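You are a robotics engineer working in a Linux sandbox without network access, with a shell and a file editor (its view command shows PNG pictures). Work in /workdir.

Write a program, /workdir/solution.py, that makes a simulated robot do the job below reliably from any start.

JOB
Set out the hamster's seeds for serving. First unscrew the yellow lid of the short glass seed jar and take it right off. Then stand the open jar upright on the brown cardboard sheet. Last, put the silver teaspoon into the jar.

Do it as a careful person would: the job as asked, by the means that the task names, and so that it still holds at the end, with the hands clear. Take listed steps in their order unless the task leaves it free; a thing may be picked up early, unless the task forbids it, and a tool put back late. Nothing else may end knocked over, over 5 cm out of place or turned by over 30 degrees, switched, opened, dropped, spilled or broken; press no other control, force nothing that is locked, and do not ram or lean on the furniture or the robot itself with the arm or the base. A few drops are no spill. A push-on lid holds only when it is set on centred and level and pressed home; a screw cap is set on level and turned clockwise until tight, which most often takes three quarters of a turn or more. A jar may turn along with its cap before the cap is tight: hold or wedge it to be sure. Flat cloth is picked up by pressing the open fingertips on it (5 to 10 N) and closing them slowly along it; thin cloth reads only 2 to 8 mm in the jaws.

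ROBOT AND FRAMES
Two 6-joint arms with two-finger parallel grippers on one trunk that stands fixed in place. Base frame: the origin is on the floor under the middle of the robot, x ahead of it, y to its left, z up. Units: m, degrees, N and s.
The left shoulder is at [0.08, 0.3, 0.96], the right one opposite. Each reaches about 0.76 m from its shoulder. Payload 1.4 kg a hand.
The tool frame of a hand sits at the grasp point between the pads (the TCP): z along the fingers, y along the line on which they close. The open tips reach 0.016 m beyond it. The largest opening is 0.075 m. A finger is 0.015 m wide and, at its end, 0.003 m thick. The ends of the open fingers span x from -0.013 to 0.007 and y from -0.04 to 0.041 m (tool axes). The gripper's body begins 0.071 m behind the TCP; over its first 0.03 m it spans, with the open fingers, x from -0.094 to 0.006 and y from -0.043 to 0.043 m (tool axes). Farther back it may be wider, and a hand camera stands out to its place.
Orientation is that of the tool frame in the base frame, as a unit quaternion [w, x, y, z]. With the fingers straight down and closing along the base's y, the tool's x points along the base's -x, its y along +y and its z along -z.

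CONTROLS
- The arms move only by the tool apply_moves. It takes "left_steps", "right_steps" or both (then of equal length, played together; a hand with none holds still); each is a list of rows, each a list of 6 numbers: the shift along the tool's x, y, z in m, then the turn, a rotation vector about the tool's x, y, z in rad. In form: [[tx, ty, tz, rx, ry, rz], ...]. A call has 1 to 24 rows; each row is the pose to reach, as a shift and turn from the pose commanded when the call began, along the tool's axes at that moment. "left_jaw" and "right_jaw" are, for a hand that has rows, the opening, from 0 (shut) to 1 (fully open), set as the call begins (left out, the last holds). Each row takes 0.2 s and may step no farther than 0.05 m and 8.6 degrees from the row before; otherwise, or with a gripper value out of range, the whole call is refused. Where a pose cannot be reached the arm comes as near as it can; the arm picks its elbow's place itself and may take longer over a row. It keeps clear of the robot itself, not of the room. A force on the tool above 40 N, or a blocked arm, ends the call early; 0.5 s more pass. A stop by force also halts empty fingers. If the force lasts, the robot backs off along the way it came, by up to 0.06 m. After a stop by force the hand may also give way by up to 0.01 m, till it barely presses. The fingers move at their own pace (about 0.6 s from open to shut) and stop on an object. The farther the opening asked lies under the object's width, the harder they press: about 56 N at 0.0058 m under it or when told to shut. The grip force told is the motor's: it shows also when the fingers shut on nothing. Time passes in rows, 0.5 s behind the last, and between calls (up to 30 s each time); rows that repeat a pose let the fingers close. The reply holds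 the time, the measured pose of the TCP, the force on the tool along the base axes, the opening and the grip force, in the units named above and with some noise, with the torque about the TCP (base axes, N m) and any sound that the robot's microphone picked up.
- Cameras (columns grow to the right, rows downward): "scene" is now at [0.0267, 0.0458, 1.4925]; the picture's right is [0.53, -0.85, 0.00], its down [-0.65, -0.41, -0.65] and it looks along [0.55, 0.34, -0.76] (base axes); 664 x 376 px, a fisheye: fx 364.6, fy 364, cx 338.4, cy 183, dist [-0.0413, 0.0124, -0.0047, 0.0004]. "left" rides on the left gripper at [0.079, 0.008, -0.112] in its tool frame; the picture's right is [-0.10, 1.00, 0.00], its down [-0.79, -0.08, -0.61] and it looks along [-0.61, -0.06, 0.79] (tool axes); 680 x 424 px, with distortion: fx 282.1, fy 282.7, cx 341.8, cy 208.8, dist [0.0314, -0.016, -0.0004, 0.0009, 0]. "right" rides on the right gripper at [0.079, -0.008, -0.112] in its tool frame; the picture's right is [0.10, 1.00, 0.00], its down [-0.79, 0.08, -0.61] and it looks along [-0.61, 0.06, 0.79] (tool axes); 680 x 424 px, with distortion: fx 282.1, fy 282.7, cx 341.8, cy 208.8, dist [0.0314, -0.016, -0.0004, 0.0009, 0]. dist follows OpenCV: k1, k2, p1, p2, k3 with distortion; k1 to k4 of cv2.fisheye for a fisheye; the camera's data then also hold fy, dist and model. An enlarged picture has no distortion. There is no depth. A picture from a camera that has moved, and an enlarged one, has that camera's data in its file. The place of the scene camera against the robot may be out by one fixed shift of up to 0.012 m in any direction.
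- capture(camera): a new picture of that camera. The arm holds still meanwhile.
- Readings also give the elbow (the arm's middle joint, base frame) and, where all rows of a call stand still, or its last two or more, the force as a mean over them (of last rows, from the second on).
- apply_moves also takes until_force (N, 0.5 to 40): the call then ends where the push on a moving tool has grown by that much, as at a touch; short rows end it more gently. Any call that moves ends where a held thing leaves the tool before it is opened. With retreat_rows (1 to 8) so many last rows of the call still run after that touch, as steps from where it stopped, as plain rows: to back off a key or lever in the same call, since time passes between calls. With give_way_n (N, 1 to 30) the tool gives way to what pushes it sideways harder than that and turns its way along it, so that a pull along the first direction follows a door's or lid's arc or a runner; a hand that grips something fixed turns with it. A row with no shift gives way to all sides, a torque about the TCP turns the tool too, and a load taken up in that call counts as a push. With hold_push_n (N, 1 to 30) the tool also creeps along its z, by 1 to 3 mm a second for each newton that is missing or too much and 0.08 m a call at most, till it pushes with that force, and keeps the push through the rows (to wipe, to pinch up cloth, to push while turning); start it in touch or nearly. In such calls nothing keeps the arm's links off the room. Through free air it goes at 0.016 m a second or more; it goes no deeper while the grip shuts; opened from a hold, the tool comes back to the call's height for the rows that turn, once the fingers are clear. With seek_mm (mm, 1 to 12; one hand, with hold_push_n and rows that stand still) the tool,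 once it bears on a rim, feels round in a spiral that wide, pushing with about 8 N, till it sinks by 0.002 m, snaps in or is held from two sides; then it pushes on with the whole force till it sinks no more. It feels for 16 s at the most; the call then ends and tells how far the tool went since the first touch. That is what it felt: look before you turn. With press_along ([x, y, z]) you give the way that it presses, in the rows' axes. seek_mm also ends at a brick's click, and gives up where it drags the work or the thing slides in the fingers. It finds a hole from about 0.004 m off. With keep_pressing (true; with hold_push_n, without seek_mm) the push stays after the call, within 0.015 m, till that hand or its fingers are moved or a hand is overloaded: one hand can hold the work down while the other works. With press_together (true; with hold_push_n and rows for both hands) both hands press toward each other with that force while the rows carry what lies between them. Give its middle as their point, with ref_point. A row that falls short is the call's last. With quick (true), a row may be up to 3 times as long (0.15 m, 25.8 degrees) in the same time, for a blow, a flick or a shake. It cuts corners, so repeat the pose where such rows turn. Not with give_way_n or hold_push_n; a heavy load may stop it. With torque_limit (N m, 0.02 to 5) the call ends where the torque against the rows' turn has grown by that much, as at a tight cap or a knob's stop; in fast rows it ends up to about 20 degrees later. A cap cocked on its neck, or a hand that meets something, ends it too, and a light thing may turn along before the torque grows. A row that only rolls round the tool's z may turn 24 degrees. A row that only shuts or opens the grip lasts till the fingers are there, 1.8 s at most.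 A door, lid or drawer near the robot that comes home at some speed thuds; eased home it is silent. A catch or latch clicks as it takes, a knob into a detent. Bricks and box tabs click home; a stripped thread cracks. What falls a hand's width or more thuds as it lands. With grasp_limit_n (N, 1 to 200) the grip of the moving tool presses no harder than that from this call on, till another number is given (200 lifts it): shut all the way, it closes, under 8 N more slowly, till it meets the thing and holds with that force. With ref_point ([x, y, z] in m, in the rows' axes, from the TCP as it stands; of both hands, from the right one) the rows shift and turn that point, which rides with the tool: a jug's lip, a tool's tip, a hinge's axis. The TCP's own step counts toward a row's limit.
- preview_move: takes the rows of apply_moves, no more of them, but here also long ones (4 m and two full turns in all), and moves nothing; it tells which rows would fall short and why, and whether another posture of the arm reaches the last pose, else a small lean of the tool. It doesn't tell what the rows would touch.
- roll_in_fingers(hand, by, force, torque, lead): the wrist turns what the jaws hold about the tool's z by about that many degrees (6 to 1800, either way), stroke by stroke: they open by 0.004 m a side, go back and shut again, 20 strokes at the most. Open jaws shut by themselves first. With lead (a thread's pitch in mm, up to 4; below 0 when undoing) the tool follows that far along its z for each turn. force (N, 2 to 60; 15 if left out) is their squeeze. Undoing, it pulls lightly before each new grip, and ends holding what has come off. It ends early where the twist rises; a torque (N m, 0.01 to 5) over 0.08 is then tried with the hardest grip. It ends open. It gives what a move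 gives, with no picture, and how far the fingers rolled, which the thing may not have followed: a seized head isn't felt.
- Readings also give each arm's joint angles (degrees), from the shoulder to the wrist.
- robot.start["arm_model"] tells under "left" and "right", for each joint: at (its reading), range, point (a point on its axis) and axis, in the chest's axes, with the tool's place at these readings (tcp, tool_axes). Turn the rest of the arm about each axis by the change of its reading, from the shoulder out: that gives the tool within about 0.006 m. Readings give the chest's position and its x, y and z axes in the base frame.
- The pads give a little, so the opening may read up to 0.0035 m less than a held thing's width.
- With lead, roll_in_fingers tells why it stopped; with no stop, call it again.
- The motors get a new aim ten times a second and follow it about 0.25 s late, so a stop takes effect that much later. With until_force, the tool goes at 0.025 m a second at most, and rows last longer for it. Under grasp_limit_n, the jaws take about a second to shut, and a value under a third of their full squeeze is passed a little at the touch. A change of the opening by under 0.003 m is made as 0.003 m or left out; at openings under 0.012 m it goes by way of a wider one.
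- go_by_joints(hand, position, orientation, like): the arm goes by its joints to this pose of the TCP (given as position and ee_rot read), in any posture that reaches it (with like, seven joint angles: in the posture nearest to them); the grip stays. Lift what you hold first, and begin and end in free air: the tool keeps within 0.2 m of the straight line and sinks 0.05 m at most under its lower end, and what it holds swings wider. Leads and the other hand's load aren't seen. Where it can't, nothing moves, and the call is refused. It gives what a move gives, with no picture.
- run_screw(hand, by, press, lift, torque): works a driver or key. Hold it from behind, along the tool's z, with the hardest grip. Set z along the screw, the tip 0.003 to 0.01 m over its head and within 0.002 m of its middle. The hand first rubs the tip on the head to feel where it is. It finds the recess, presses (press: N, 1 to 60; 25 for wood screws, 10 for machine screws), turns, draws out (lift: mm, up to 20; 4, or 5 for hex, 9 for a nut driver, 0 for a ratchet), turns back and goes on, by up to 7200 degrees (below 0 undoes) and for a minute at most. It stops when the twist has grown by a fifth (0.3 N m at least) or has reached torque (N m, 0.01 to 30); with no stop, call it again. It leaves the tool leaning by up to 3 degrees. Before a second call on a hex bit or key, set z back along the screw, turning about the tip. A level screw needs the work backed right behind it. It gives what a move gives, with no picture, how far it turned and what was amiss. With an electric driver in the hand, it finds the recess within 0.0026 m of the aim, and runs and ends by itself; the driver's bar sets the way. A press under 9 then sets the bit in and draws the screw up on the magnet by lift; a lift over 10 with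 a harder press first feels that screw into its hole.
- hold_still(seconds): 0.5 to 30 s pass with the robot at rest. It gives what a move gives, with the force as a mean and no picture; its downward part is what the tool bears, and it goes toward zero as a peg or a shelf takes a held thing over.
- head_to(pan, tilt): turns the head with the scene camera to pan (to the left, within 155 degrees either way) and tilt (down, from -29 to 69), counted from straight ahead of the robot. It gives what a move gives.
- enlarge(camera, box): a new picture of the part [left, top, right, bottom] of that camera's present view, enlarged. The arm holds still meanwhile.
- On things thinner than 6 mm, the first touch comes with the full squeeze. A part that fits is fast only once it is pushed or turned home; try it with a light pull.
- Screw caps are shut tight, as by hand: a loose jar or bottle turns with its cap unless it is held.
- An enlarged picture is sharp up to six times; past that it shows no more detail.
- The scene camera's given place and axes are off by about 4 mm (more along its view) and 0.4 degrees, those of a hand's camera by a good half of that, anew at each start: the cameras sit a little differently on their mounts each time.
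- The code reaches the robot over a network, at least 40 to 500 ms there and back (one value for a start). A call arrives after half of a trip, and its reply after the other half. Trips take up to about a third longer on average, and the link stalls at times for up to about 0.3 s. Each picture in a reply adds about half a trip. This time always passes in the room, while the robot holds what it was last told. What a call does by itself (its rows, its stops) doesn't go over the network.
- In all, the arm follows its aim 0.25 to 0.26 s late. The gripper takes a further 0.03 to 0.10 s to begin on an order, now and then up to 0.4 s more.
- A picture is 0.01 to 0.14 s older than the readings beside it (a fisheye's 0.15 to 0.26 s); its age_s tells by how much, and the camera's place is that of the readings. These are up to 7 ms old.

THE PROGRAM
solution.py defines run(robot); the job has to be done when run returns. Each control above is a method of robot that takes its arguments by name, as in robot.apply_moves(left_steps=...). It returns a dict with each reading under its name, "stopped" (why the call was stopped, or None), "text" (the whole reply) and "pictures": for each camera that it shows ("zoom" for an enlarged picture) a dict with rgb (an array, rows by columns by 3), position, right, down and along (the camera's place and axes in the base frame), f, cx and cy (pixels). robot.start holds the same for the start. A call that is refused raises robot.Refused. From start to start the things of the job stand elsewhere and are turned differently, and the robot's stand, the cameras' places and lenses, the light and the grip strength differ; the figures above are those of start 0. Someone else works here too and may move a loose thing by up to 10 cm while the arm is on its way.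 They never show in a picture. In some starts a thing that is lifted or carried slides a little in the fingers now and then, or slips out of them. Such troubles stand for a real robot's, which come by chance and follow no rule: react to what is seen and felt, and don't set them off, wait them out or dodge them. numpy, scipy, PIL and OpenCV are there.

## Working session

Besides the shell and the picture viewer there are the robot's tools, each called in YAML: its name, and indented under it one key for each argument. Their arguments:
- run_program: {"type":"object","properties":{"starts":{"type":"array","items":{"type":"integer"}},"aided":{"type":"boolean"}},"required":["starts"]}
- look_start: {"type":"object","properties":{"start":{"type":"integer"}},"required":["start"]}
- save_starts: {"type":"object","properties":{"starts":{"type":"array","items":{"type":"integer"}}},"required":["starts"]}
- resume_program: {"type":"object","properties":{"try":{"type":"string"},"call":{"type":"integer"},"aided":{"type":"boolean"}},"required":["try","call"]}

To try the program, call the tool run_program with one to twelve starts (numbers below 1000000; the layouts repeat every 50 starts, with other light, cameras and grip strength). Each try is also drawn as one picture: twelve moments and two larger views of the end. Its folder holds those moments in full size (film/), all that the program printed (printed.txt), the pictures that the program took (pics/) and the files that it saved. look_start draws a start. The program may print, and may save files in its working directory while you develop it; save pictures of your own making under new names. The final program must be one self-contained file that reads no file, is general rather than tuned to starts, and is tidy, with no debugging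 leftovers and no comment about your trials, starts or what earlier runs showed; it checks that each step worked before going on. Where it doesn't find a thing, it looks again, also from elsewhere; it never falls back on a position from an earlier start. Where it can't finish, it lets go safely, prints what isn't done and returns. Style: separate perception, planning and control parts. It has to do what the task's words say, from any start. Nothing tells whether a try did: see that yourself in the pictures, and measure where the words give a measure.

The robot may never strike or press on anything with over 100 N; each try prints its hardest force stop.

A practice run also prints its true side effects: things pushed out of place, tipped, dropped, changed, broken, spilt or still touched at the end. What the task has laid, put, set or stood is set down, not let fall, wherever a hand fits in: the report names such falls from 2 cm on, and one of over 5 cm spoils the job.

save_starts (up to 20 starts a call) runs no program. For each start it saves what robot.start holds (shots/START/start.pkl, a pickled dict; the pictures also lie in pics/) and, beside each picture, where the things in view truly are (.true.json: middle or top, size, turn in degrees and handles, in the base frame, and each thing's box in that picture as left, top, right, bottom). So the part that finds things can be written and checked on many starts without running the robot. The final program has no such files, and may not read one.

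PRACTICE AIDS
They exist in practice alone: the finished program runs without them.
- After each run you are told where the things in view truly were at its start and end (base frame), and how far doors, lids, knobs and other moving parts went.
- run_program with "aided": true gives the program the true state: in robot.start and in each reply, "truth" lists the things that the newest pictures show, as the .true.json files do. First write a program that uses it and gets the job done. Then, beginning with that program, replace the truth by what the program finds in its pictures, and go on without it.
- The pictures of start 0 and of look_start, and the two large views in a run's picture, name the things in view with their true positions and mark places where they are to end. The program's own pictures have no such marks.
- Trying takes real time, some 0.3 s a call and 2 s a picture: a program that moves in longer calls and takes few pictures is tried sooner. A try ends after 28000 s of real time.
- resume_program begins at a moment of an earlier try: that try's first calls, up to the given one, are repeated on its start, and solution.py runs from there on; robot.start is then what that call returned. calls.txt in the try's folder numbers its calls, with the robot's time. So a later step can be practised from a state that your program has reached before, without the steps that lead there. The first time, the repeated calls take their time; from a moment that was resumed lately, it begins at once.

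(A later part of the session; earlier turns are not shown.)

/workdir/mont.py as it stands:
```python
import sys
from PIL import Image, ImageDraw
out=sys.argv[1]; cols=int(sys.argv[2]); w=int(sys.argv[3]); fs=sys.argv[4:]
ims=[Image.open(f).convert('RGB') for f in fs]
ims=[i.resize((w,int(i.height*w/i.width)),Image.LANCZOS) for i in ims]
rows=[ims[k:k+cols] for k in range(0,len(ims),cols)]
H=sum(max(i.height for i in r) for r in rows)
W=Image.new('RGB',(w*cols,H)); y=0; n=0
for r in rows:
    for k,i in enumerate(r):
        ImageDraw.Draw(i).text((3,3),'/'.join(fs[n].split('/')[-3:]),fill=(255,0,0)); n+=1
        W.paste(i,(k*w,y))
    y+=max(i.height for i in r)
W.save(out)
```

```bash
cd /workdir && sed -n 180,212p runs/014_start8/log.txt | cut -c1-260; ls runs/014_start8 | tail -40
```

```text
note sheet [549 87] y36 score 0.56 err[-11 -4] y-141
look#141 scene s1.5 sheet0.94 jar0.47 table1.00 table1.00 jar[537 90] err[-27 -4] 
look#142 scene s1.5 sheet0.95 jar0.30 table1.00 jar[537 89] err[-27 -5] {'jar': False, 'sheet': True, 'table': True}
note lid [598 -60] y0 score 0.96 err[-11 -3] y-164
note spoon [506 -84] y315 score 0.94 err[-13 -4] y-45
note spoon [506 -84] y-45 score 0.99 err[-13 -4] y-45
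== serve_spoon
== take_spoon ('left', np.float64(-0.045), 0, 50, False)
 #145 250s L=2 L_jaw=1.0 gl=200.0 p[272 424 952] d[10 -3 1] h-0 F[0 -1 -2] T0.04 w75.0 spoon[519 -80 757]y-45t0  
 #146 256s L=24 p[437 -14 826] d[-3 -13 11] h-45 F[-3 2 2] T-0.01 w75.0 spoon[519 -80 757]y-45t0  
 #147 256s L=1 p[437 -14 826] d[-3 -13 11] h-45 F[-3 2 0] T0.0 w75.0 spoon[519 -80 757]y-45t0  
look#148 left s4.0 sheet0.66 jar0.83 table0.90 table1.00 jar[540 87] err[-24 -7] 
note spoon [503 -81] y-45 score 0.82 err[-16 -1] y-45
 #149 259s L=2 L_jaw=0.53 gl=200.0 p[436 -14 824] d[-6 -12 9] h-44 F[-3 2 1] T0.01 w40.0 spoon[519 -80 757]y-45t0  
 #150 260s L=4 p[463 -40 789] d[-5 -13 10] h-45 F[-3 3 2] T0.06 w40.0 spoon[519 -80 757]y-45t0  
look#151 left s1.5 sheet0.46 table0.63 table1.00 jar[541 87] err[-23 -7] 
note spoon [493 -70] y-45 score 0.62 err[-26 10] y-45
 #152 263s L=2 L_jaw=0.53 gl=200.0 p[464 -39 789] d[-5 -12 10] h-45 F[-3 2 0] T0.01 w40.0 spoon[519 -80 757]y-45t0  
 #153 264s L=2 p[453 -29 781] d[-5 -12 10] h-45 F[3 -2 -3] T0.01 w40.0 spoon[519 -80 757]y-45t0  
 #154 265s L=3 p[454 -32 792] d[-5 -12 10] h-45 F[4 -3 -2] T0.0 w40.0 spoon[519 -80 757]y-45t0  
 #155 267s L=5 p[456 -33 787] d[-5 -12 10] h-45 F[-2 1 1] T-0.02 w40.0 spoon[519 -80 757]y-45t0  
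 #156 268s L=5 p[452 -30 773] d[-4 -12 10] h-45 F[0 1 2] T-0.02 w40.0 spoon[519 -80 757]y-45t0  
 #157 270s L=3 p[454 -30 769] d[-4 -12 10] h-45 F[-4 2 1] T0.02 w40.0 spoon[519 -80 757]y-45t0  
 #158 271s L=3 p[455 -33 768] d[-4 -12 10] h-45 F[0 0 5] T0.02 w40.0 spoon[519 -80 757]y-45t0  
 #159 272s L=3 p[456 -32 768] d[-4 -12 10] h-45 F[-4 3 4] T0.07 w39.8 spoon[519 -80 757]y-45t0  
-> lower True
 #160 274s L=2 L_jaw=0.0 gl=200.0 p[457 -32 768] d[-4 -12 10] h-45 F[-6 4 4] T0.05 w0.0 spoon[519 -80 757]y-45t0  
!! take_spoon the left hand missed the spoon
!! serve_spoon the left hand missed the spoon
== withdraw
== release
 #161 275s L=2 L_jaw=1.0 gl=200.0 p[457 -32 768] d[-4 -12 10] h-45 F[-2 2 4] T0.02 w74.8 spoon[519 -80 757]y-45t0  
 #162 277s L=8 p[420 4 816] d[-4 -11 10] h-45 F[3 -3 -2] T0.06 w74.8 spoon[519 -80 757]y-45t0  
v007_scene.jpg
v010_right.jpg
v012_right.jpg
v014_right.jpg
v018_scene.jpg
v023_scene.jpg
v024_right.jpg
v033_scene.jpg
v034_scene.jpg
v038_right.jpg
v040_right.jpg
v042_right.jpg
v047_left.jpg
v049_left.jpg
v051_left.jpg
v091_scene.jpg
v109_scene.jpg
v110_scene.jpg
v113_left.jpg
v115_left.jpg
v117_left.jpg
v123_scene.jpg
v128_scene.jpg
v129_left.jpg
v141_scene.jpg
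v142_scene.jpg
v148_left.jpg
v151_left.jpg
v165_scene.jpg
v166_scene.jpg
v172_left.jpg
v175_left.jpg
v189_scene.jpg
v190_scene.jpg
v196_left.jpg
v199_left.jpg
v214_scene.jpg
v215_scene.jpg
v221_left.jpg
v225_left.jpg
```

```bash
cd /workdir && python3 mont.py /tmp/m.jpg 2 680 runs/014_start8/v141_scene.jpg runs/014_start8/v142_scene.jpg runs/014_start8/v148_left.jpg runs/014_start8/v151_left.jpg; cat src/b_model.py | sed -n 1,163p
```

```text
# ======================================================================= shapes

def box(xs, ys, zs):
    return np.array(list(itertools.product(xs, ys, zs)))


def hand_parts(opening):
    """Convex parts of a gripper, as corner points in its tool frame."""
    parts = [box((-0.094, 0.004), (-0.047, 0.047), (-0.1, -0.068))]
    for side in (-1, 1):
        sections = [box((top, 0.006), side * (opening / 2 + np.array([0, thick])), [z]) for z, top, thick in
                    ((0.016, -0.011, 0.003), (-0.042, -0.054, 0.02), (-0.062, -0.094, 0.027), (-0.072, -0.094, 0.027))]
        parts += [np.vstack(sections[:2]), np.vstack(sections[1:])]
    return parts


@functools.lru_cache(64)
def hand_balls(opening):
    """Balls (x, y, z, radius) in the tool frame that cover a gripper, its camera and its wrist."""
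    balls = [(0.079, 0, -0.112, 0.02), (0.04, 0, -0.122, 0.012), (-0.044, 0, -0.115, 0.036),
             (-0.044, 0, -0.167, 0.04)]
    balls += [(x, y, -0.082, 0.014) for x in (-0.082, -0.044, -0.005) for y in (-0.034, 0, 0.034)]
    for side in (-1, 1):
        for z, xs, thick in ((0.012, (-0.008, 0.003), 0.004), (-0.012, (-0.025, 0.002), 0.009),
                             (-0.036, (-0.046, -0.022, 0.002), 0.016), (-0.05, (-0.066, 0.002), 0.021),
                             (-0.065, (-0.09, -0.068, -0.044, -0.02, 0.002), 0.025)):
            balls += [(x, side * (opening / 2 + y), z, 0.004) for x in xs for y in {0.003, thick - 0.001}]
    return np.array(balls)


def arm_balls(kinematics, q):
    """Balls (x, y, z, radius) in the base frame that cover an arm's links."""
    points = kinematics.chain(q)[1]
    centres = np.vstack([np.linspace(points[1], points[2], 8), np.linspace(points[2], points[3], 8)])
    radii = np.r_[np.linspace(0.04, 0.055, 8), np.linspace(0.055, 0.045, 8)]
    return np.vstack([np.c_[centres, radii], [*points[4], 0.04]])


def spoon_parts():
    sections = [box([along], (-half, half), (z - 0.001, z + 0.001)) for along, half, z in SPOON_PROFILE]
    return ([np.vstack(pair) for pair in zip(sections[:5], sections[1:6])]
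            + [np.vstack([*sections[5:], box((0.036, 0.056), (0.0,), (0.002,))])])


SHAPES = {  # convex parts of each thing in its own frame, whose origin is on the surface it stands on
    "jar": [np.vstack([ring(JAR_RADIUS, 0), ring(JAR_RADIUS, 0.075), ring(LID_RADIUS, LID_TOP)])],
    "lid": [np.vstack([ring(LID_RADIUS, 0), ring(LID_RADIUS, LID_TOP - LID_BOTTOM)])],
    "sheet": [box((-1, 1), (-1, 1), (0, 1)) * at(SHEET_SIZE / 2, SHEET_THICKNESS)],
    "spoon": spoon_parts(),
}
SPOON_BALLS = np.array([(along, 0, z, half) for along, half, z in SPOON_PROFILE])


# ======================================================================= estimation

class Belief:
    """One Gaussian over the robot's calibration errors and the places of the things."""

    def __init__(self):
        self.x, self.P, self.index = np.zeros(0), np.zeros((0, 0)), {}

    def __getitem__(self, name):
        return self.x[self.index[name]]

    def __contains__(self, name):
        return name in self.index

    def having(self, x):
        other = Belief()
        other.x, other.P, other.index = x, self.P, self.index
        return other

    def pose(self, name):
        """Where a thing stands. The table's entry is the x, y and z of its near right corner and its turn;
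        the entry of a thing on it is x, y, the height over the table and its turn."""
        x, y, z, yaw = self[name]
        return Pose(np.array([x, y, z + (name != "table") * self["table"][2]]), turn(yaw * UP))

    def reset(self, name, mean, spread):
        if name not in self.index:
            self.index[name] = len(self.x) + np.arange(len(mean))
            self.x, self.P = np.pad(self.x, (0, len(mean))), np.pad(self.P, (0, len(mean)))
        i = self.index[name]
        self.x[i], self.P[i], self.P[:, i] = mean, 0, 0
        self.P[i, i] = np.square(spread)

    def loosen(self, name, spread, keep=1.0):
        """Let an entry drift: it keeps that share of its value and gains that much spread."""
        i = self.index[name]
        self.x[i] *= keep
        self.P[i] *= keep
        self.P[:, i] *= keep
        self.P[i, i] += np.square(spread)

    def slopes(self, function, names):
        """The value of function(belief) and its derivatives by the named entries."""
        value = function(self)
        slopes = np.zeros((len(value), len(self.x)))
        for i in np.concatenate([self.index[name] for name in set(names)]):
            x = self.x.copy()
            x[i] += 1e-5
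            slopes[:, i] = (function(self.having(x)) - value) / 1e-5
        return value, slopes

    def solved(self, slopes, misfit, noise):
        """Mean and covariance after measuring slopes @ (x - mean) = misfit."""
        gain = np.linalg.solve(slopes @ self.P @ slopes.T + noise, slopes @ self.P).T
        P = self.P - gain @ slopes @ self.P
        return self.x + gain @ misfit, (P + P.T) / 2

    def require(self, function, names, spread):
        """Take in that function(belief) is zero, give or take spread."""
        value, slopes = self.slopes(function, names)
        self.x, self.P = self.solved(slopes, -value, np.diag(np.square(spread) * np.ones(len(value))))


class ArmModel:
    """Relates an arm's readings to where its tool truly is: joint offsets, sag and a local rest."""

    OFFSET_SPREAD = np.radians([0.8, 0.8, 0.8, 2.5, 2.0, 1.5])
    SAG = np.radians([0.0, 0.08, 0.08, 0.6, 0.6, 0.6])
    MOUNT_SPREAD = np.array([0.0012] * 3 + [0.0025] * 3)
    REST_SPREAD = np.array([0.0015] * 3 + [0.005] * 3)

    def __init__(self, name, kinematics, belief):
        self.kinematics = kinematics
        self.names = self.offsets, self.sag, self.rest, self.mount = [
            f"{name} {part}" for part in ("offsets", "sag", "rest", "mount")]
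        belief.reset(self.offsets, np.zeros(6), self.OFFSET_SPREAD)
        belief.reset(self.sag, np.ones(6), np.full(6, 0.5))
        belief.reset(self.rest, np.zeros(6), self.REST_SPREAD)
        belief.reset(self.mount, np.zeros(6), self.MOUNT_SPREAD)

    def joint_errors(self, belief, torques):
        return np.degrees(belief[self.offsets] + belief[self.sag] * self.SAG * torques)

    def corrector(self, q, read):
        """A function from a belief to the true pose of the tool for these readings."""
        torques, ideal = self.kinematics.weight_torques(q), self.kinematics.forward(q)

        def true_pose(belief):
            bent = self.kinematics.forward(q + self.joint_errors(belief, torques))
            return nudged(Pose(read.p + bent.p - ideal.p, bent.R @ ideal.R.T @ read.R), belief[self.rest])
        return true_pose

    def joints_for(self, belief, pose):
        """The joint readings at which the tool truly has this pose, and their slack to the limits."""
        q, slack = self.kinematics.inverse(nudged(pose, -belief[self.rest]))
        q = q - self.joint_errors(belief, self.kinematics.weight_torques(q))
        low, high = self.kinematics.limits.T
        return q, min(slack, (q - low).min(), (high - q).min())

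    def sweep(self, a, b):
        """Postures from a (left out) to b, close enough together for one row each."""
        poses = [self.kinematics.forward(q) for q in np.linspace(a, b, 7)]
        distance, angle = 6 * np.max([gap(*pair) for pair in zip(poses, poses[1:])], axis=0)
        return list(np.linspace(a, b, int(max(distance / 0.028, angle / 5, np.abs(b - a).max() / 6)) + 2)[1:])

    def travelled(self, belief, degrees):
        keep = np.exp(-degrees / 60)
        belief.loosen(self.rest, self.REST_SPREAD * np.sqrt(1 - keep ** 2), keep)
```

View /tmp/m.jpg

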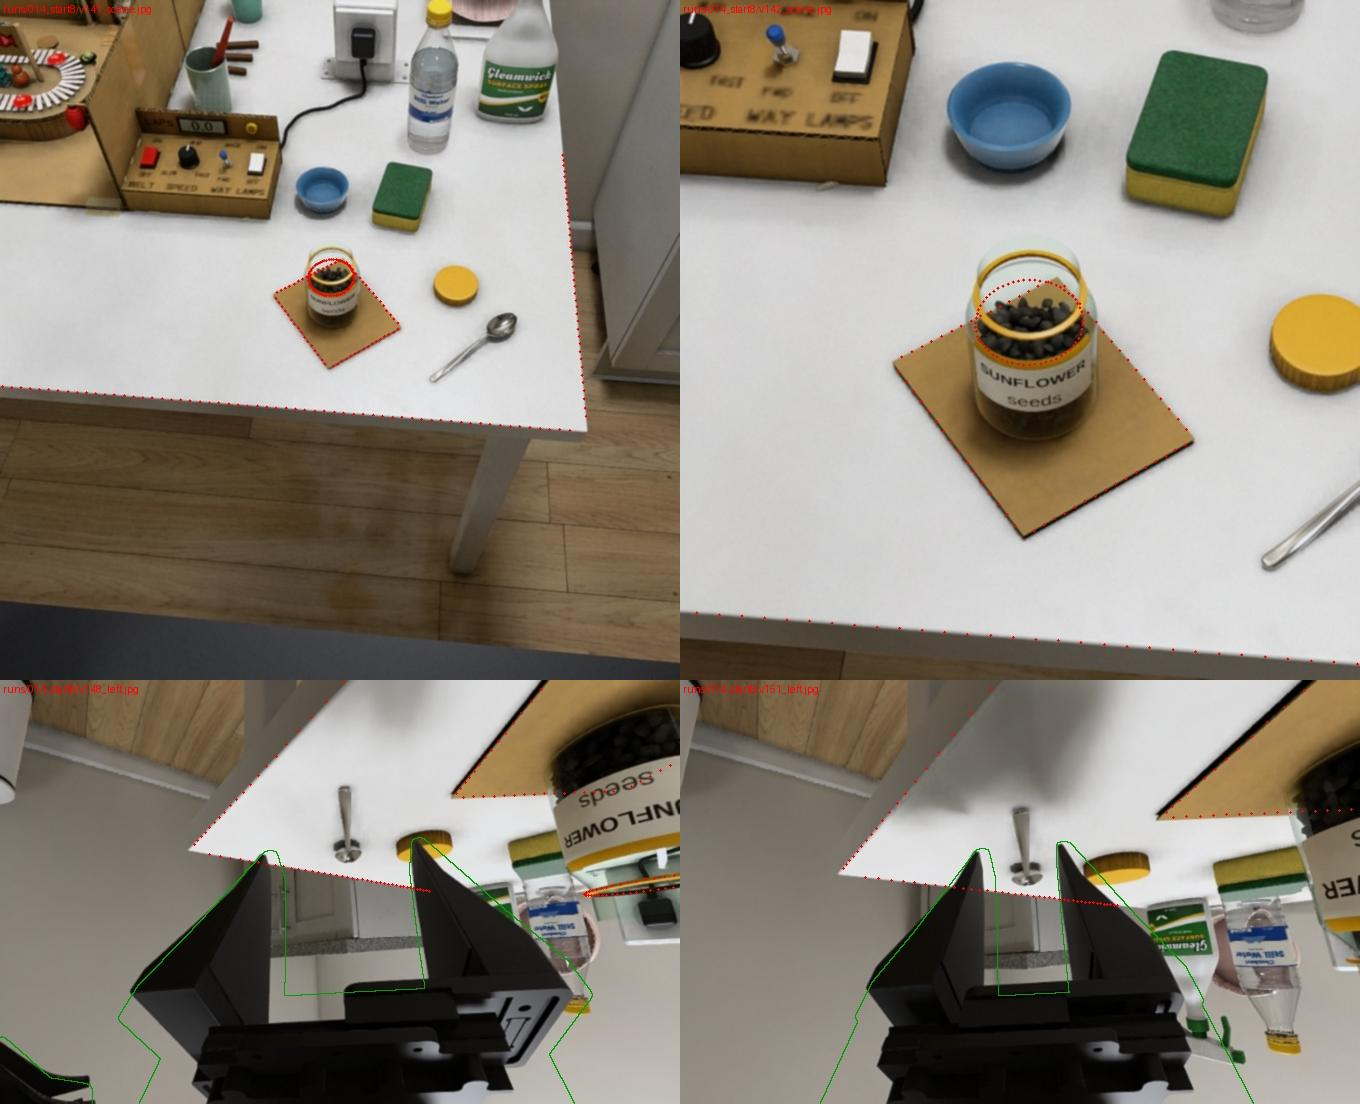

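```bash
cd /workdir && cat src/c_perception.py
```

```text
# ======================================================================= perception: pictures

WORK_AREA = np.array([[0.24, -0.42], [0.86, 0.56]])
FAR = 9.0


def sample(image, pixels, outside=0.0):
    pixels = np.asarray(pixels, np.float32)
    flat = pixels.reshape(-1, pixels.shape[-2], 2)
    values = cv2.remap(image.astype(np.float32, copy=False), flat[..., 0], flat[..., 1], cv2.INTER_LINEAR,
                       borderValue=[outside] * 3)
    return values.reshape(pixels.shape[:-1] + image.shape[2:])


def ramp(x, low, high):
    return np.clip((x - low) / (high - low), 0, 1)


def disc(radius):
    return cv2.getStructuringElement(cv2.MORPH_ELLIPSE, (2 * int(round(radius)) + 1,) * 2)


def fill_hull(image, pixels, value):
    cv2.fillConvexPoly(image, cv2.convexHull(np.round(np.clip(pixels, -3000, 3000)).astype(np.int32)), value)


def silhouette(size, parts):
    """The mask of convex parts that are given by the pixels of their corners."""
    mask = np.zeros(size, np.uint8)
    for corners in parts:
        fill_hull(mask, corners, 1)
    return mask


def warmth(rgb):
    return (rgb[..., 0] - rgb[..., 2]) / (rgb[..., 0] + rgb[..., 2] + 0.04)


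def yellowness(rgb):
    red, green = rgb[..., 0], rgb[..., 1]
    return ramp(warmth(rgb) + 0.12 * ramp(green, 0.65, 0.8), 0.42, 0.55) * ramp(green / (red + 0.01), 0.4, 0.5) * ramp(red, 0.07, 0.14)


def tanness(rgb):
    red, green = rgb[..., 0], rgb[..., 1]
    return ramp(warmth(rgb), 0.09, 0.17) * ramp(red, 0.3, 0.45) * ramp(red - green, -0.03, 0.0)


def colourfulness(rgb):
    return np.ptp(rgb, axis=-1) / (rgb.max(-1) + 0.15)


def paleness(rgb):
    return ramp(rgb.min(-1), 0.5, 0.7) * ramp(colourfulness(rgb), 0.2, 0.12)


class View:
    """A picture with its colours balanced, its camera as a function of the belief, and what is hidden in it."""

    def __init__(self, picture, correct, names):
        self.lens, self.names = Lens(picture), list(names)
        axes = np.array([picture["right"], picture["down"], picture["along"]]).T
        self.told = Pose(np.asarray(picture["position"], float), Rotation.from_matrix(axes).as_matrix())
        self.correct = correct
        rgb = cv2.GaussianBlur(picture["rgb"].astype(np.float32), (0, 0), 0.7)
        palest = rgb.min(2)
        self.rgb = rgb / np.maximum(np.median(rgb[palest >= np.percentile(palest, 88)], axis=0), 40)
        self.depth = np.full(palest.shape, FAR, np.float32)  # how far each pixel sees before something hides the rest

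    @property
    def open(self):
        return self.depth == FAR

    def camera(self, belief):
        return Camera(*self.correct(belief, self.told), self.lens)

    def behind(self, belief, parts=(), balls=()):
        """A copy of the view in which these convex parts and balls hide what is behind them."""
        camera, hulls = self.camera(belief), []
        for corners in parts:
            edges = ((corners[:, None] + corners) / 2).reshape(-1, 3)
            edges = edges[within(camera, edges)[:, 2] > 0.01]
            if len(edges) > 2:
                hulls.append(edges)
        for ball in balls:
            ray = ball[:3] - camera.p
            if unit(ray) @ camera.R[:, 2] > 0.4 and np.linalg.norm(ray) > 2 * ball[3]:
                across = unit(np.cross(ray, camera.R[:, 1]))
                hulls.append(ball[:3] + ring(ball[3], 0)[:, :2] @ [across, np.cross(across, unit(ray))])
        depth = np.full_like(self.depth, FAR)
        for distance, i in sorted(((np.linalg.norm(hull.mean(0) - camera.p), i) for i, hull in enumerate(hulls)), reverse=True):
            fill_hull(depth, camera.project(hulls[i]), distance)
        view = copy.copy(self)
        view.depth = np.minimum(self.depth, cv2.erode(depth, disc(4)))
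        return view


class TopView:
    """A view redrawn from straight above, true to scale at one height over the table (rows: y, columns: x)."""

    def __init__(self, view, belief, height, area=WORK_AREA, cell=0.002):
        self.camera, self.origin, self.cell = view.camera(belief), area[0], cell
        xs, ys = (np.arange(low, high, cell) for low, high in area.T)
        self.places = np.stack(np.meshgrid(xs, ys, belief["table"][2] + height), -1)[:, :, 0]
        pixels = self.camera.project(self.places)
        ahead = unit(self.places - self.camera.p) @ self.camera.R[:, 2] > 0.55
        self.rgb, self.open = sample(view.rgb, pixels), (sample(view.open, pixels) > 0.99) & ahead
        self.inland = within(belief.pose("table"), self.places)[..., :2].min(-1)

    def blur(self, image, width):
        return cv2.GaussianBlur(image, (0, 0), width / self.cell)

    def stamp(self, parts):
        reach = int(0.11 / self.cell)
        return silhouette((2 * reach + 1,) * 2, [part[:, :2] / self.cell + reach for part in parts])

    def search(self, inside, around, shape, margin, turns=(0,), weight=1.0, doubt=1.0):
        """The place on the table and the turn (degrees) at which a shape fits best, and how well (up to 1)."""
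        pixel, degrees, score = best_match(inside, around, self.open, shape, margin / self.cell, turns,
                                           weight * (self.inland > 0), doubt)
        return Sighting(self.origin + pixel * self.cell, degrees, score)


Sighting = namedtuple("Sighting", "xy yaw score")


def best_match(inside, around, seen, shape, margin, turns, weight, doubt=1.0):
    """The pixel and turn at which a shape best lies on `inside` and a border around it on `around`, and that score.
    Hidden pixels count as a poor match, with `doubt` times the weight of the others."""
    border = cv2.dilate(shape, disc(2 * margin)) - cv2.dilate(shape, disc(margin))
    counts = np.where(seen, 1, doubt).astype(np.float32)
    pairs = [(np.where(seen, image, unseen).astype(np.float32) * counts, mask.astype(np.float32) / mask.sum())
             for image, unseen, mask in ((inside, 0.3, shape), (1.5 * (around - 1), -0.2, border))]

    def mean_under(image, mask):
        total = cv2.filter2D(image, -1, mask, borderType=cv2.BORDER_CONSTANT)
        return total if doubt == 1 else total / cv2.filter2D(counts, -1, mask)

    matches = []
    for degrees in turns:
        spin = cv2.getRotationMatrix2D([len(shape) // 2] * 2, -float(degrees), 1)
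        scores = weight * sum(mean_under(image, cv2.warpAffine(mask, spin, mask.shape)) for image, mask in pairs)
        row, column = np.unravel_index(np.argmax(scores), scores.shape)
        matches.append((np.array([column, row]), degrees, scores[row, column]))
    return max(matches, key=lambda match: match[2])


# ======================================================================= perception: finding things

def sight_table(view, belief):
    """The x and y of the near right corner of the pale table top."""
    top = TopView(view, belief, 0.0, cell=0.004)
    pale = cv2.morphologyEx(((paleness(top.rgb) > 0.6) & top.open).astype(np.uint8), cv2.MORPH_OPEN, disc(3))
    labels, count = ndimage.label(pale)
    if not count:
        return None
    table = labels == np.argmax(np.bincount(labels.ravel())[1:]) + 1
    near = np.percentile(table.argmax(1)[table.any(1)], 30)
    right = np.percentile(table.argmax(0)[table.any(0)], 30)
    return top.origin + np.array([near, right]) * top.cell


def seeds_beneath(view, top, height):
    """For each place of a top view, how surely dark seeds show where a jar's shoulder would be."""
    shoulders = top.places + 0.028 * unit((top.camera.p - top.places) * [1, 1, 0]) + (0.072 - height) * UP
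    light = sample(view.rgb, top.camera.project(shoulders)).mean(-1)
    return ramp(cv2.erode(cv2.blur(light, (3, 3)), disc(2)), 0.55, 0.35)


def sight_shut_jar(view, belief):
    top = TopView(view, belief, 0.092)
    return top.search(yellowness(top.rgb), ramp(colourfulness(top.rgb), 0.45, 0.3), top.stamp(SHAPES["lid"]), 0.008,
                      weight=seeds_beneath(view, top, 0.092))


def sight_open_jar(view, belief):
    top = TopView(view, belief, COLLAR_HEIGHT)
    streaks = ramp(cv2.morphologyEx(warmth(top.rgb), cv2.MORPH_TOPHAT, disc(2)), 0.06, 0.2) * ramp(top.rgb[..., 0], 0.15, 0.3)
    collar = top.stamp([ring(COLLAR_RADIUS + 0.001, 0)]) - top.stamp([ring(COLLAR_RADIUS - 0.002, 0)])
    return top.search(cv2.dilate(streaks, disc(1)), (1 - streaks) * (1 - yellowness(top.rgb)), collar, 0.004,
                      weight=seeds_beneath(view, top, COLLAR_HEIGHT))


def sight_lid(view, belief):
    top = TopView(view, belief, 0.008)
    return top.search(yellowness(top.rgb), paleness(top.rgb), top.stamp(SHAPES["lid"]), 0.008)


def sight_sheet(view, belief):
    top = TopView(view, belief, SHEET_THICKNESS, cell=0.003)
    top.open &= top.inland > 0
    return top.search(tanness(top.rgb), paleness(top.rgb), top.stamp(SHAPES["sheet"]), 0.007, range(0, 180, 6))


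def sight_spoon(view, belief, near=None, reach=0.04):
    """Looks all over the table, or more closely within reach of an earlier pose. Steel shows by its fine detail."""
    if near is None:
        top, turns, weight, darkest = TopView(view, belief, 0.007), range(0, 360, 5), 1.0, 0.3
    else:
        top = TopView(view, belief, 0.007, near.p[:2] + [[-0.12], [0.12]], 0.001)
        turns, darkest = heading_of(near.R[:, 0]) + np.arange(-16, 17, 2), 0.1
        weight = np.linalg.norm((top.places - near.p)[..., :2], axis=-1) < reach
    top.open &= top.inland > 0.004
    light = top.rgb.mean(-1)
    detail = top.blur(np.abs(light - top.blur(light, 0.002)) / (top.blur(light, 0.006) + 0.05), 0.001)
    detail = cv2.morphologyEx(detail, cv2.MORPH_CLOSE, disc(0.005 / top.cell))
    grain = np.percentile(detail[top.open], 30) if top.open.any() else 0
    steel = ramp(detail - grain, 0.015, 0.065) * ramp(colourfulness(top.rgb), 0.4, 0.25)
    return top.search(steel, (1 - steel) * ramp(light, darkest, 1.7 * darkest), top.stamp(SHAPES["spoon"]), 0.007,
                      turns, weight, 1.0 if near is None else 0.2)


def clutter_heights(view, belief, cell=0.01):
    """How high something may stand at each place of the work area: up to where bare table shows behind it."""
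    top = TopView(view, belief, 0.0, cell=cell)
    covered = cv2.morphologyEx(((paleness(view.rgb) < 0.4) * view.open).astype(np.uint8), cv2.MORPH_OPEN, disc(1))
    standing, heights = top.open & (top.inland > 0.012), np.zeros(top.open.shape)
    for height in np.arange(0, 0.25, cell):
        standing &= sample(covered, top.camera.project(top.places + height * UP), outside=1.0) > 0.5
        heights += cell * standing
    return heights


def change(view, earlier):
    """How surely each pixel shows something that an earlier picture of the same view lacks, soft shadows aside."""
    ratio = np.log((view.rgb + 0.1) / (earlier.rgb + 0.1))
    shade = cv2.medianBlur(np.clip(128 + 80 * ratio.mean(-1), 0, 255).astype(np.uint8), 121) / 80 - 1.6
    return ramp(np.abs(ratio - shade[..., None]).max(-1), 0.1, 0.3)


def sight_spoon_aloft(view, earlier, belief, spoon, reach):
    """The pixel of the spoon's bowl within about `reach` of where this pose puts it, and how well it matched."""
    camera = view.camera(belief)
    bowl, scale = camera.project(placed(spoon, BOWL)), view.lens.focal[0] / np.linalg.norm(spoon.p - camera.p)
    half = int(0.1 * scale)
    shape = silhouette((2 * half + 1,) * 2,
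                       [camera.project(placed(spoon, part)) - bowl + half for part in SHAPES["spoon"][2:]])
    away = np.linalg.norm(np.moveaxis(np.indices(view.open.shape)[::-1], 0, -1) - bowl, axis=-1) / scale
    new = change(view, earlier)
    pixel, _, score = best_match(new, 1 - new, view.open, shape, 0.003 * scale, range(-24, 25, 4),
                                 np.maximum(1 - 0.3 * (away / reach) ** 2, 0))
    return pixel, score


def handle_over_jar(view, earlier, belief):
    """How well something new that sticks out of the jar's mouth shows, leaning in whichever way (up to 1)."""
    heights = np.linspace(0.004, 0.026, 12)[:, None]
    lines = np.array([(JAR_HEIGHT + heights) * UP + (out + heights * out / 0.04) * level(azimuth)
                      for azimuth in range(0, 360, 8) for out in np.arange(0, 0.025, 0.003)])
    return sample(change(view, earlier) * view.open, view.camera(belief).project(placed(belief.pose("jar"), lines))).mean(1).max()


# ======================================================================= perception: fitting outlines

Trace = namedtuple("Trace", "points pixels normals ranges")  # a border: on the thing, in the picture, and how far off


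class Outline:
    """The visible border of a thing. `curves` gives, in the thing's frame, lines of points with a point
    on their inner side; `member` is 1 on the thing; `contrast` drops across its border."""

    least_drop, least_share, searched = 0.06, 0.45, True

    @staticmethod
    def response(image, pixels, steps):
        return sample(image, pixels - steps) - sample(image, pixels + steps)

    def trace(self, belief, camera):
        pose = belief.pose(self.name)
        points, pixels, normals = [np.zeros((0, 3))], [np.zeros((0, 2))], [np.zeros((0, 2))]
        for line, inner in self.curves(within(pose, camera.p)):
            seen = camera.project(placed(pose, line))
            normal = unit(np.gradient(seen, axis=0))[:, ::-1] * [1, -1]
            inward = camera.project(placed(pose, line + 0.002 * unit(inner - line))) - seen
            ahead = unit(placed(pose, line) - camera.p) @ camera.R[:, 2] > 0.55
            points.append(line[ahead])
            pixels.append(seen[ahead])
            normals.append((normal * -np.sign((normal * inward).sum(1, keepdims=True)))[ahead])
        points, pixels, normals = map(np.concatenate, (points, pixels, normals))
        return Trace(points, pixels, normals, np.linalg.norm(placed(pose, points) - camera.p, axis=1))


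class LidOutline(Outline):
    """The lid on the jar, together with the collar under it."""

    name, inset = "jar", 2
    member = staticmethod(yellowness)

    @staticmethod
    def contrast(rgb):
        return rgb[..., 0] - 2 * rgb[..., 2]

    @staticmethod
    def curves(eye):
        facing, middle = heading_of(eye), (LID_BOTTOM + LID_TOP) / 2 * UP
        half = np.degrees(np.arccos(min(LID_RADIUS / (np.hypot(*eye[:2]) + 1e-9), 1)))
        near = facing + np.linspace(-0.88, 0.88, 20) * half
        far = facing + 180 + np.linspace(-0.92, 0.92, 24) * (180 - half)
        curves = [(ring(LID_RADIUS, LID_TOP, far if eye[2] > LID_TOP else near), middle)]
        if half > 25:
            curves.append((ring(COLLAR_RADIUS + 0.0015, COLLAR_HEIGHT - 0.001, near), middle))
            curves += [(np.linspace(ring(LID_RADIUS, LID_BOTTOM + 0.003, side), ring(LID_RADIUS, LID_TOP - 0.003, side), 8),
                        middle) for side in (facing - half, facing + half)]
        return curves


class CollarOutline(Outline):
    """The collar of the open jar: a thin line, not a border."""

    name, inset, least_share = "jar", 0, 0.35
    contrast = staticmethod(warmth)

    @staticmethod
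    def member(rgb):
        return ramp(warmth(rgb), 0.1, 0.5)

    @staticmethod
    def response(image, pixels, steps):
        depth = steps + 3.5 * unit(steps)
        return sample(image, pixels) - (sample(image, pixels - depth) + sample(image, pixels + depth)) / 2

    @staticmethod
    def curves(eye):
        return [(ring(COLLAR_RADIUS, COLLAR_HEIGHT, np.arange(0, 360, 6)), COLLAR_HEIGHT * UP)]


class SheetOutline(Outline):
    name, inset = "sheet", 2
    member = staticmethod(tanness)

    @staticmethod
    def contrast(rgb):
        return rgb[..., 0] - rgb[..., 2]

    @staticmethod
    def curves(eye):
        corners = np.array([[1, 1, 1], [1, -1, 1], [-1, -1, 1], [-1, 1, 1], [1, 1, 1]]) * at(SHEET_SIZE / 2, SHEET_THICKNESS)
        if eye[2] < 0.2 * np.linalg.norm(eye):
            return []
        return [(np.linspace(a, b, 18)[1:-1], SHEET_THICKNESS * UP) for a, b in zip(corners, corners[1:])]


class EdgeOutline(Outline):
    """One of the two table edges that meet at its near right corner."""

    name, inset = "table", 2
    member = staticmethod(paleness)
    least_drop, least_share, searched = 0.12, 0.3, False

    def __init__(self, axis, length):
        self.line = np.linspace(0.02, length, int(length * 90))[:, None] * np.eye(3)[axis]

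    @staticmethod
    def contrast(rgb):
        return rgb.min(-1)

    def curves(self, eye):
        return [(self.line, self.line + [0.01, 0.01, 0])] if eye[2] > 0.04 else []


def best_shift(view, outline, member, trace, reach):
    """The shift of an outline in the picture at which it best borders on its colour."""
    steps = np.arange(-reach, reach + 1, max(1.0, reach / 20))
    shifts = np.stack(np.meshgrid(steps, steps), -1).reshape(-1, 1, 2)
    score = (outline.response(member, trace.pixels + shifts, (2.5 + reach / 15) * trace.normals)
             * (sample(view.depth, trace.pixels + shifts) > trace.ranges)).mean(1)
    return shifts[np.argmax(score - 0.02 * np.linalg.norm(shifts[:, 0], axis=1) / reach), 0]


def find_edges(view, outline, member, contrast, trace, window):
    """How far out along each normal the border lies, whether it was found, and whether it was in view."""
    steps, pixels, normals = np.arange(-window, window + 0.1, 0.25), trace.pixels, trace.normals[:, None]
    track = pixels[:, None] + normals * steps[:, None]
    drop = outline.response(contrast, track, normals)
    on_thing = sample(member, track - outline.inset * normals)
    best, rows = np.argmax(drop * on_thing, axis=1), np.arange(len(pixels))
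    near = np.clip(best[:, None] + np.arange(-5, 6), 0, len(steps) - 1)
    weight = np.maximum(drop[rows[:, None], near] - 0.6 * drop[rows, best, None], 1e-9)
    offsets = (steps[near] * weight).sum(1) / weight.sum(1)
    visible = sample(view.depth, pixels[:, None] + normals * [[-3], [0], [3]]).min(1) > trace.ranges
    found = (visible & (drop[rows, best] > outline.least_drop) & (on_thing[rows, best] > 0.4)
             & (best > 0) & (best < len(steps) - 1))
    return offsets, found, visible


def fit_outlines(belief, view, outlines):
    """Fit the belief to the borders seen in a picture. Returns the fitted belief, how far that is from the old
    one (in standard deviations), and for each outline in view the share of it that was met."""
    images = {o: (o.member(view.rgb), o.contrast(view.rgb)) for o in outlines}
    guess, P, shares, surprise = belief.having(belief.x.copy()), belief.P, {}, 0.0
    for stage, window in enumerate((7, 6, 4, 3, 2.5)):
        traces = {o: o.trace(guess, view.camera(guess)) for o in outlines}
        traces, blocks, shares = {o: t for o, t in traces.items() if len(t.points) >= 8}, [], {}
        if not traces:
            break

        def outward(b):
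            camera = view.camera(b)
            return np.concatenate([(camera.project(placed(b.pose(o.name), t.points)) * t.normals).sum(1)
                                   for o, t in traces.items()])
        slopes = guess.slopes(outward, [*view.names, "table", *(o.name for o in outlines)])[1]
        ends = np.cumsum([len(t.points) for t in traces.values()])
        for (outline, trace), rows in zip(traces.items(), np.split(slopes, ends)):
            doubt = np.sqrt(((rows @ P) * rows).sum(1)).mean()
            shift, width = np.zeros(2), window
            if outline.searched and stage == 0:
                shift = best_shift(view, outline, images[outline][0], trace, np.clip(3.5 * doubt, 12, 70))
            elif not outline.searched:
                if stage == 0 and blocks:
                    continue
                width = np.clip(3 * doubt, window, 25)
            offsets, found, visible = find_edges(view, outline, *images[outline],
                                                 trace._replace(pixels=trace.pixels + shift), width)
            if visible.sum() < max(8, 0.3 * len(visible) * outline.searched):
                continue
            shares[outline] = (found & (np.abs(offsets) < 1.5)).sum() / visible.sum()
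            if found.sum() >= max(6, outline.least_share * visible.sum()):
                blocks.append((rows[found], (offsets + trace.normals @ shift)[found]))
        if not blocks:
            break
        rows, offsets = (np.concatenate(v) for v in zip(*blocks))
        group = np.concatenate([np.full(len(b[1]), i) for i, b in enumerate(blocks)])
        misfit, scale = offsets + rows @ (guess.x - belief.x), np.ones(len(offsets))
        for _ in range(4):
            noise = np.diag(scale * 1.2 ** 2) + 0.5 ** 2 * (group[:, None] == group)
            x, P = belief.solved(rows, misfit, noise)
            scale = 1 + ((misfit - rows @ (x - belief.x)) / (window / 3)) ** 4
        guess = belief.having(x)
        surprise = np.sqrt(max((x - belief.x) @ np.linalg.pinv(belief.P, 1e-12, True) @ (x - belief.x), 0))
    guess.P = P
    return guess, surprise, shares
```

```bash
cd /workdir && sed -n 183,204p runs/014_start14/log.txt | cut -c1-200; sed -n 236,248p runs/014_start14/log.txt | cut -c1-200; echo; sed -n 10,40p runs/014_start9/log.txt | cut -c1-200;  sed -n 178,204p runs/014_start9/log.txt | cut -c1-200
```

```text
== release
 #146 271s R=2 R_jaw=1.0 gl=200.0 p[448 124 806] d[-4 -13 -24] h38 F[0 -1 1] T-0.03 w74.9 jar[461 122 803]y9t0  
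 #147 273s R=8 p[398 86 845] d[-4 -11 -21] h37 F[4 4 -2] T0.04 w74.9 jar[461 122 803]y9t0  
note jar [450 124] y0 score 1.00 err[-11 2] y9
== withdraw
 #148 279s R=24 p[362 -338 933] d[-15 1 -5] h10 F[1 0 0] T0.05 w74.9 jar[461 122 803]y9t0  
 #149 281s R=7 p[270 -400 949] d[-13 7 -0] h0 F[3 0 0] T-0.04 w74.9 jar[461 122 803]y9t0  
== survey
note jar [450 126] y0 score 0.76 err[-11 4] y9
note sheet [447 120] y150 score 0.57 err[-12 1] y-30
look#151 scene s0.2 sheet0.92 jar0.70 table1.00 table1.00 jar[450 124] err[-11 2] 
look#152 scene s1.9 sheet0.92 jar0.57 table1.00 jar[449 124] err[-12 2] 
note lid [352 -36] y0 score 0.23 err[-10 1] y-79
note spoon [418 -128] y60 score 0.94 err[-13 4] y63
note spoon [417 -129] y62 score 0.93 err[-14 3] y63
== serve_spoon
== take_spoon ('right', np.float64(-0.045), 0, 50, False)
 #155 288s R=2 R_jaw=1.0 gl=200.0 p[269 -400 949] d[-13 7 -0] h0 F[3 0 2] T-0.05 w74.9 spoon[431 -132 757]y63t0  
 #156 292s R=17 p[369 -213 823] d[-15 -2 -6] h62 F[-1 -1 3] T-0.06 w74.9 spoon[379 -121 757]y69t18  
look#157 right s7.1 sheet0.15 jar0.73 table0.98 table0.95 jar[449 123] err[-12 1] {'sheet': False, 'table': True, 'jar': True}
note spoon [392 -105] y78 score 0.03 err[13 16] y69
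!! take_spoon the spoon is not where it was
note spoon [366 -120] y70 score 0.96 err[-13 1] y69
note spoon [365 -120] y68 score 0.94 err[-14 1] y69
== serve_spoon
== take_spoon ('right', np.float64(-0.045), 0, 50, False)
 #176 326s R=2 R_jaw=1.0 gl=200.0 p[270 -396 948] d[-13 7 0] h0 F[1 1 -2] T0.04 w74.9 spoon[379 -121 757]y69t18  
 #177 330s R=18 p[326 -214 818] d[-15 -2 -4] h67 F[1 -1 2] T-0.08 w74.9 spoon[379 -121 757]y69t18  
look#178 right s2.0 sheet0.09 jar0.92 table1.00 table0.00 jar[449 122] err[-12 0] {'sheet': False, 'table': True, 'jar': True}
note spoon [364 -112] y68 score 0.68 err[-15 9] y69
 #179 333s R=2 R_jaw=0.53 gl=200.0 p[323 -213 819] d[-16 -1 -2] h67 F[0 0 1] T-0.02 w40.1 spoon[379 -121 757]y69t18  
 #180 335s R=5 p[343 -163 782] d[-16 -5 -5] h68 F[-5 -2 3] T0.05 w40.1 spoon[379 -121 757]y69t18  
look#181 right s2.1 jar0.82 table0.70 table0.00 jar[449 122] err[-12 0] 
note spoon [365 -113] y66 score 0.50 err[-14 8] y69
!! take_spoon the spoon is not where it was

note spoon [482 28] y225 score 0.90 err[-1 8] y-137
note spoon [483 27] y-137 score 0.98 err[0 7] y-137
== open_jar
== approach ('right', 84, 6, np.float64(0.026))
 #9 14s R=24 p[488 -224 896] d[-2 -0 -8] h84 F[-6 3 0] T0.03 w75.0 jar[524 -132 799]y173t0 lid[524 -132 844]y173t0  
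 #10 16s R=4 p[513 -205 895] d[-2 -0 -9] h84 F[-5 2 1] T-0.01 w75.0 jar[524 -132 799]y173t0 lid[524 -132 844]y173t0  
look#11 right s1.8 jar0.55 jar[520 -127] err[-4 5] 
 #12 18s R=7 p[513 -206 785] d[-7 3 -4] h84 F[-2 1 2] T-0.02 w75.0 jar[524 -132 799]y173t0 lid[524 -132 844]y173t0  
look#13 right s4.8 jar0.57 jar[525 -126] err[1 6] 
 #14 20s R=3 p[517 -177 767] d[-16 6 -15] h84 F[3 -1 -2] T0.01 w75.0 jar[524 -132 799]y173t0 lid[524 -132 844]y173t0  
look#15 right s3.2 jar0.62 jar[525 -127] err[1 5] 
 #16 21s R=2 p[518 -179 766] d[-10 3 -14] h84 F[2 -1 -2] T-0.05 w75.0 jar[524 -132 799]y173t0 lid[524 -132 844]y173t0  
 #17 22s R=2 p[516 -178 767] d[-10 3 -14] h84 F[0 1 0] T0.0 w75.0 jar[524 -132 799]y173t0 lid[524 -132 844]y173t0  
 #18 23s R=2 p[523 -179 775] d[-10 3 -14] h84 F[-1 1 2] T0.0 w75.0 jar[524 -132 799]y173t0 lid[524 -132 844]y173t0  
 #19 24s R=2 p[519 -178 769] d[-10 3 -14] h84 F[3 -1 -1] T0.04 w75.0 jar[524 -132 799]y173t0 lid[524 -132 844]y173t0  
 #20 26s R=6 p[523 -130 766] d[-14 2 -16] h84 F[1 -1 0] T0.04 w75.0 jar[532 -123 799]y154t0 lid[532 -123 844]y154t0  
 #21 27s R=2 p[524 -130 765] d[-15 2 -16] h84 F[-3 -2 2] T0.07 w75.0 jar[532 -123 799]y154t0 lid[532 -123 844]y154t0  
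 #22 28s R=2 R_jaw=0.0 gl=200.0 p[524 -130 766] d[-14 2 -16] h84 F[-2 -1 3] T0.02 w64.9 jar[537 -123 799]y154t0 lid[537 -122 844]y154t0  
== approach ('left', np.float64(-65.0), 22, np.float64(0.099))
 #23 33s L=22 p[471 -16 900] d[-4 3 -12] h-65 F[1 0 2] T-0.01 w75.0 jar[537 -122 799]y154t0 lid[537 -122 844]y154t0  
look#24 left s2.2 jar0.58 table0.73 jar[524 -124] err[-13 -2] 
 #25 35s L=4 p[486 -51 872] d[-3 1 -20] h-65 F[-4 3 1] T-0.06 w75.0 jar[537 -122 799]y154t0 lid[537 -122 844]y154t0  
look#26 left s1.5 jar0.53 table0.69 jar[523 -124] err[-14 -2] 
 #27 36s L=3 p[505 -82 863] d[-5 -1 -20] h-65 F[-5 4 1] T-0.03 w75.0 jar[537 -122 799]y155t0 lid[537 -122 844]y155t0  
look#28 left s5.9 jar0.64 table0.00 jar[523 -124] err[-14 -2] {'table': False, 'jar': False}
look#29 scene s6.5 jar0.86 table1.00 table0.87 jar[523 -124] err[-14 -2] {'jar': False, 'table': True}
!! approach the jar is not where it was
!! open_jar the jar is not where it was
== withdraw
== release
 #30 39s R=2 R_jaw=1.0 gl=200.0 p[525 -126 768] d[-15 6 -14] h85 F[0 -2 1] T0.09 w74.7 jar[537 -122 799]y154t0 lid[537 -122 844]y154t0  
note jar [468 176] y0 score 0.84 err[-1 7] y162
note sheet [465 177] y66 score 0.55 err[-2 6] y64
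look#142 scene s0.6 sheet0.89 jar0.75 table1.00 table1.00 jar[467 176] err[-2 7] 
look#143 scene s1.4 sheet0.88 jar0.57 table1.00 jar[466 175] err[-3 6] 
note lid [590 138] y0 score 0.96 err[-1 8] y95
note spoon [478 26] y225 score 0.89 err[-5 6] y-137
note spoon [480 27] y-137 score 0.98 err[-3 7] y-137
== serve_spoon
== take_spoon ('left', np.float64(-0.045), 0, 90, True)
 #146 233s L=2 L_jaw=1.0 gl=200.0 p[270 422 952] d[-2 6 -5] h-0 F[-2 -2 -1] T0.06 w75.0 spoon[483 20 757]y-137t0  
 #147 238s L=21 p[460 8 863] d[0 6 -12] h43 F[0 0 1] T-0.04 w75.0 spoon[483 20 757]y-137t0  
look#148 left s2.9 sheet1.00 table0.90 table1.00 jar[467 175] err[-2 6] 
note spoon [479 24] y-135 score 0.96 err[-4 4] y-137
 #149 240s L=2 L_jaw=0.53 gl=200.0 p[459 12 865] d[-0 10 -11] h43 F[-6 4 -1] T-0.03 w40.0 spoon[483 20 757]y-137t0  
 #150 242s L=7 p[514 53 785] d[-3 11 -11] h44 F[-7 3 0] T0.04 w40.0 spoon[483 20 757]y-137t0  
 #151 243s L=2 p[507 56 781] d[-3 11 -11] h45 F[8 -4 -1] T-0.02 w40.0 spoon[483 20 757]y-137t0  
 #152 244s L=2 p[508 56 779] d[-3 11 -11] h45 F[10 -5 -1] T0.01 w40.0 spoon[483 20 757]y-137t0  
 #153 245s L=2 p[510 53 785] d[-3 11 -11] h45 F[3 -2 -1] T-0.01 w40.0 spoon[483 20 757]y-137t0  
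look#154 left s0.5 sheet0.00 jar0.76 jar[467 175] err[-2 6] {'sheet': False, 'jar': True}
note spoon [485 29] y-137 score 0.76 err[2 9] y-137
 #155 246s L=2 L_jaw=0.53 gl=200.0 p[510 54 785] d[-2 11 -11] h45 F[1 -1 -1] T-0.01 w40.0 spoon[483 20 757]y-137t0  
!! take_spoon the left hand cannot reach its goal
!! serve_spoon the left hand cannot reach its goal
== withdraw
 #156 252s L=23 p[268 419 951] d[-5 6 -3] h0 F[3 1 2] T0.06 w40.0 spoon[483 20 757]y-137t0  
== survey
note jar [468 174] y0 score 0.85 err[-1 5] y162
```

```bash
cd /workdir && ls runs/014_start14 | tr '\n' ' '; python3 mont.py /tmp/m.jpg 3 560 runs/014_start9/v011_right.jpg runs/014_start9/v013_right.jpg runs/014_start9/v015_right.jpg runs/014_start9/v024_left.jpg runs/014_start9/v028_left.jpg runs/014_start9/v154_left.jpg runs/014_start14/v178_right.jpg runs/014_start14/v181_right.jpg runs/014_start14/v172_scene.jpg
```

```text
calls.txt film film.png log.txt pics printed.txt solution.py v006_scene.jpg v007_scene.jpg v010_right.jpg v012_right.jpg v014_right.jpg v018_scene.jpg v023_scene.jpg v026_scene.jpg v027_right.jpg v037_scene.jpg v038_scene.jpg v041_right.jpg v043_right.jpg v045_right.jpg v052_left.jpg v054_left.jpg v056_left.jpg v106_scene.jpg v121_scene.jpg v122_scene.jpg v125_right.jpg v127_right.jpg v129_right.jpg v133_scene.jpg v138_scene.jpg v139_right.jpg v151_scene.jpg v152_scene.jpg v157_right.jpg v160_scene.jpg v161_scene.jpg v166_right.jpg v169_right.jpg v172_scene.jpg v173_scene.jpg v178_right.jpg v181_right.jpg v184_scene.jpg v185_scene.jpg v190_right.jpg v193_right.jpg 
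```

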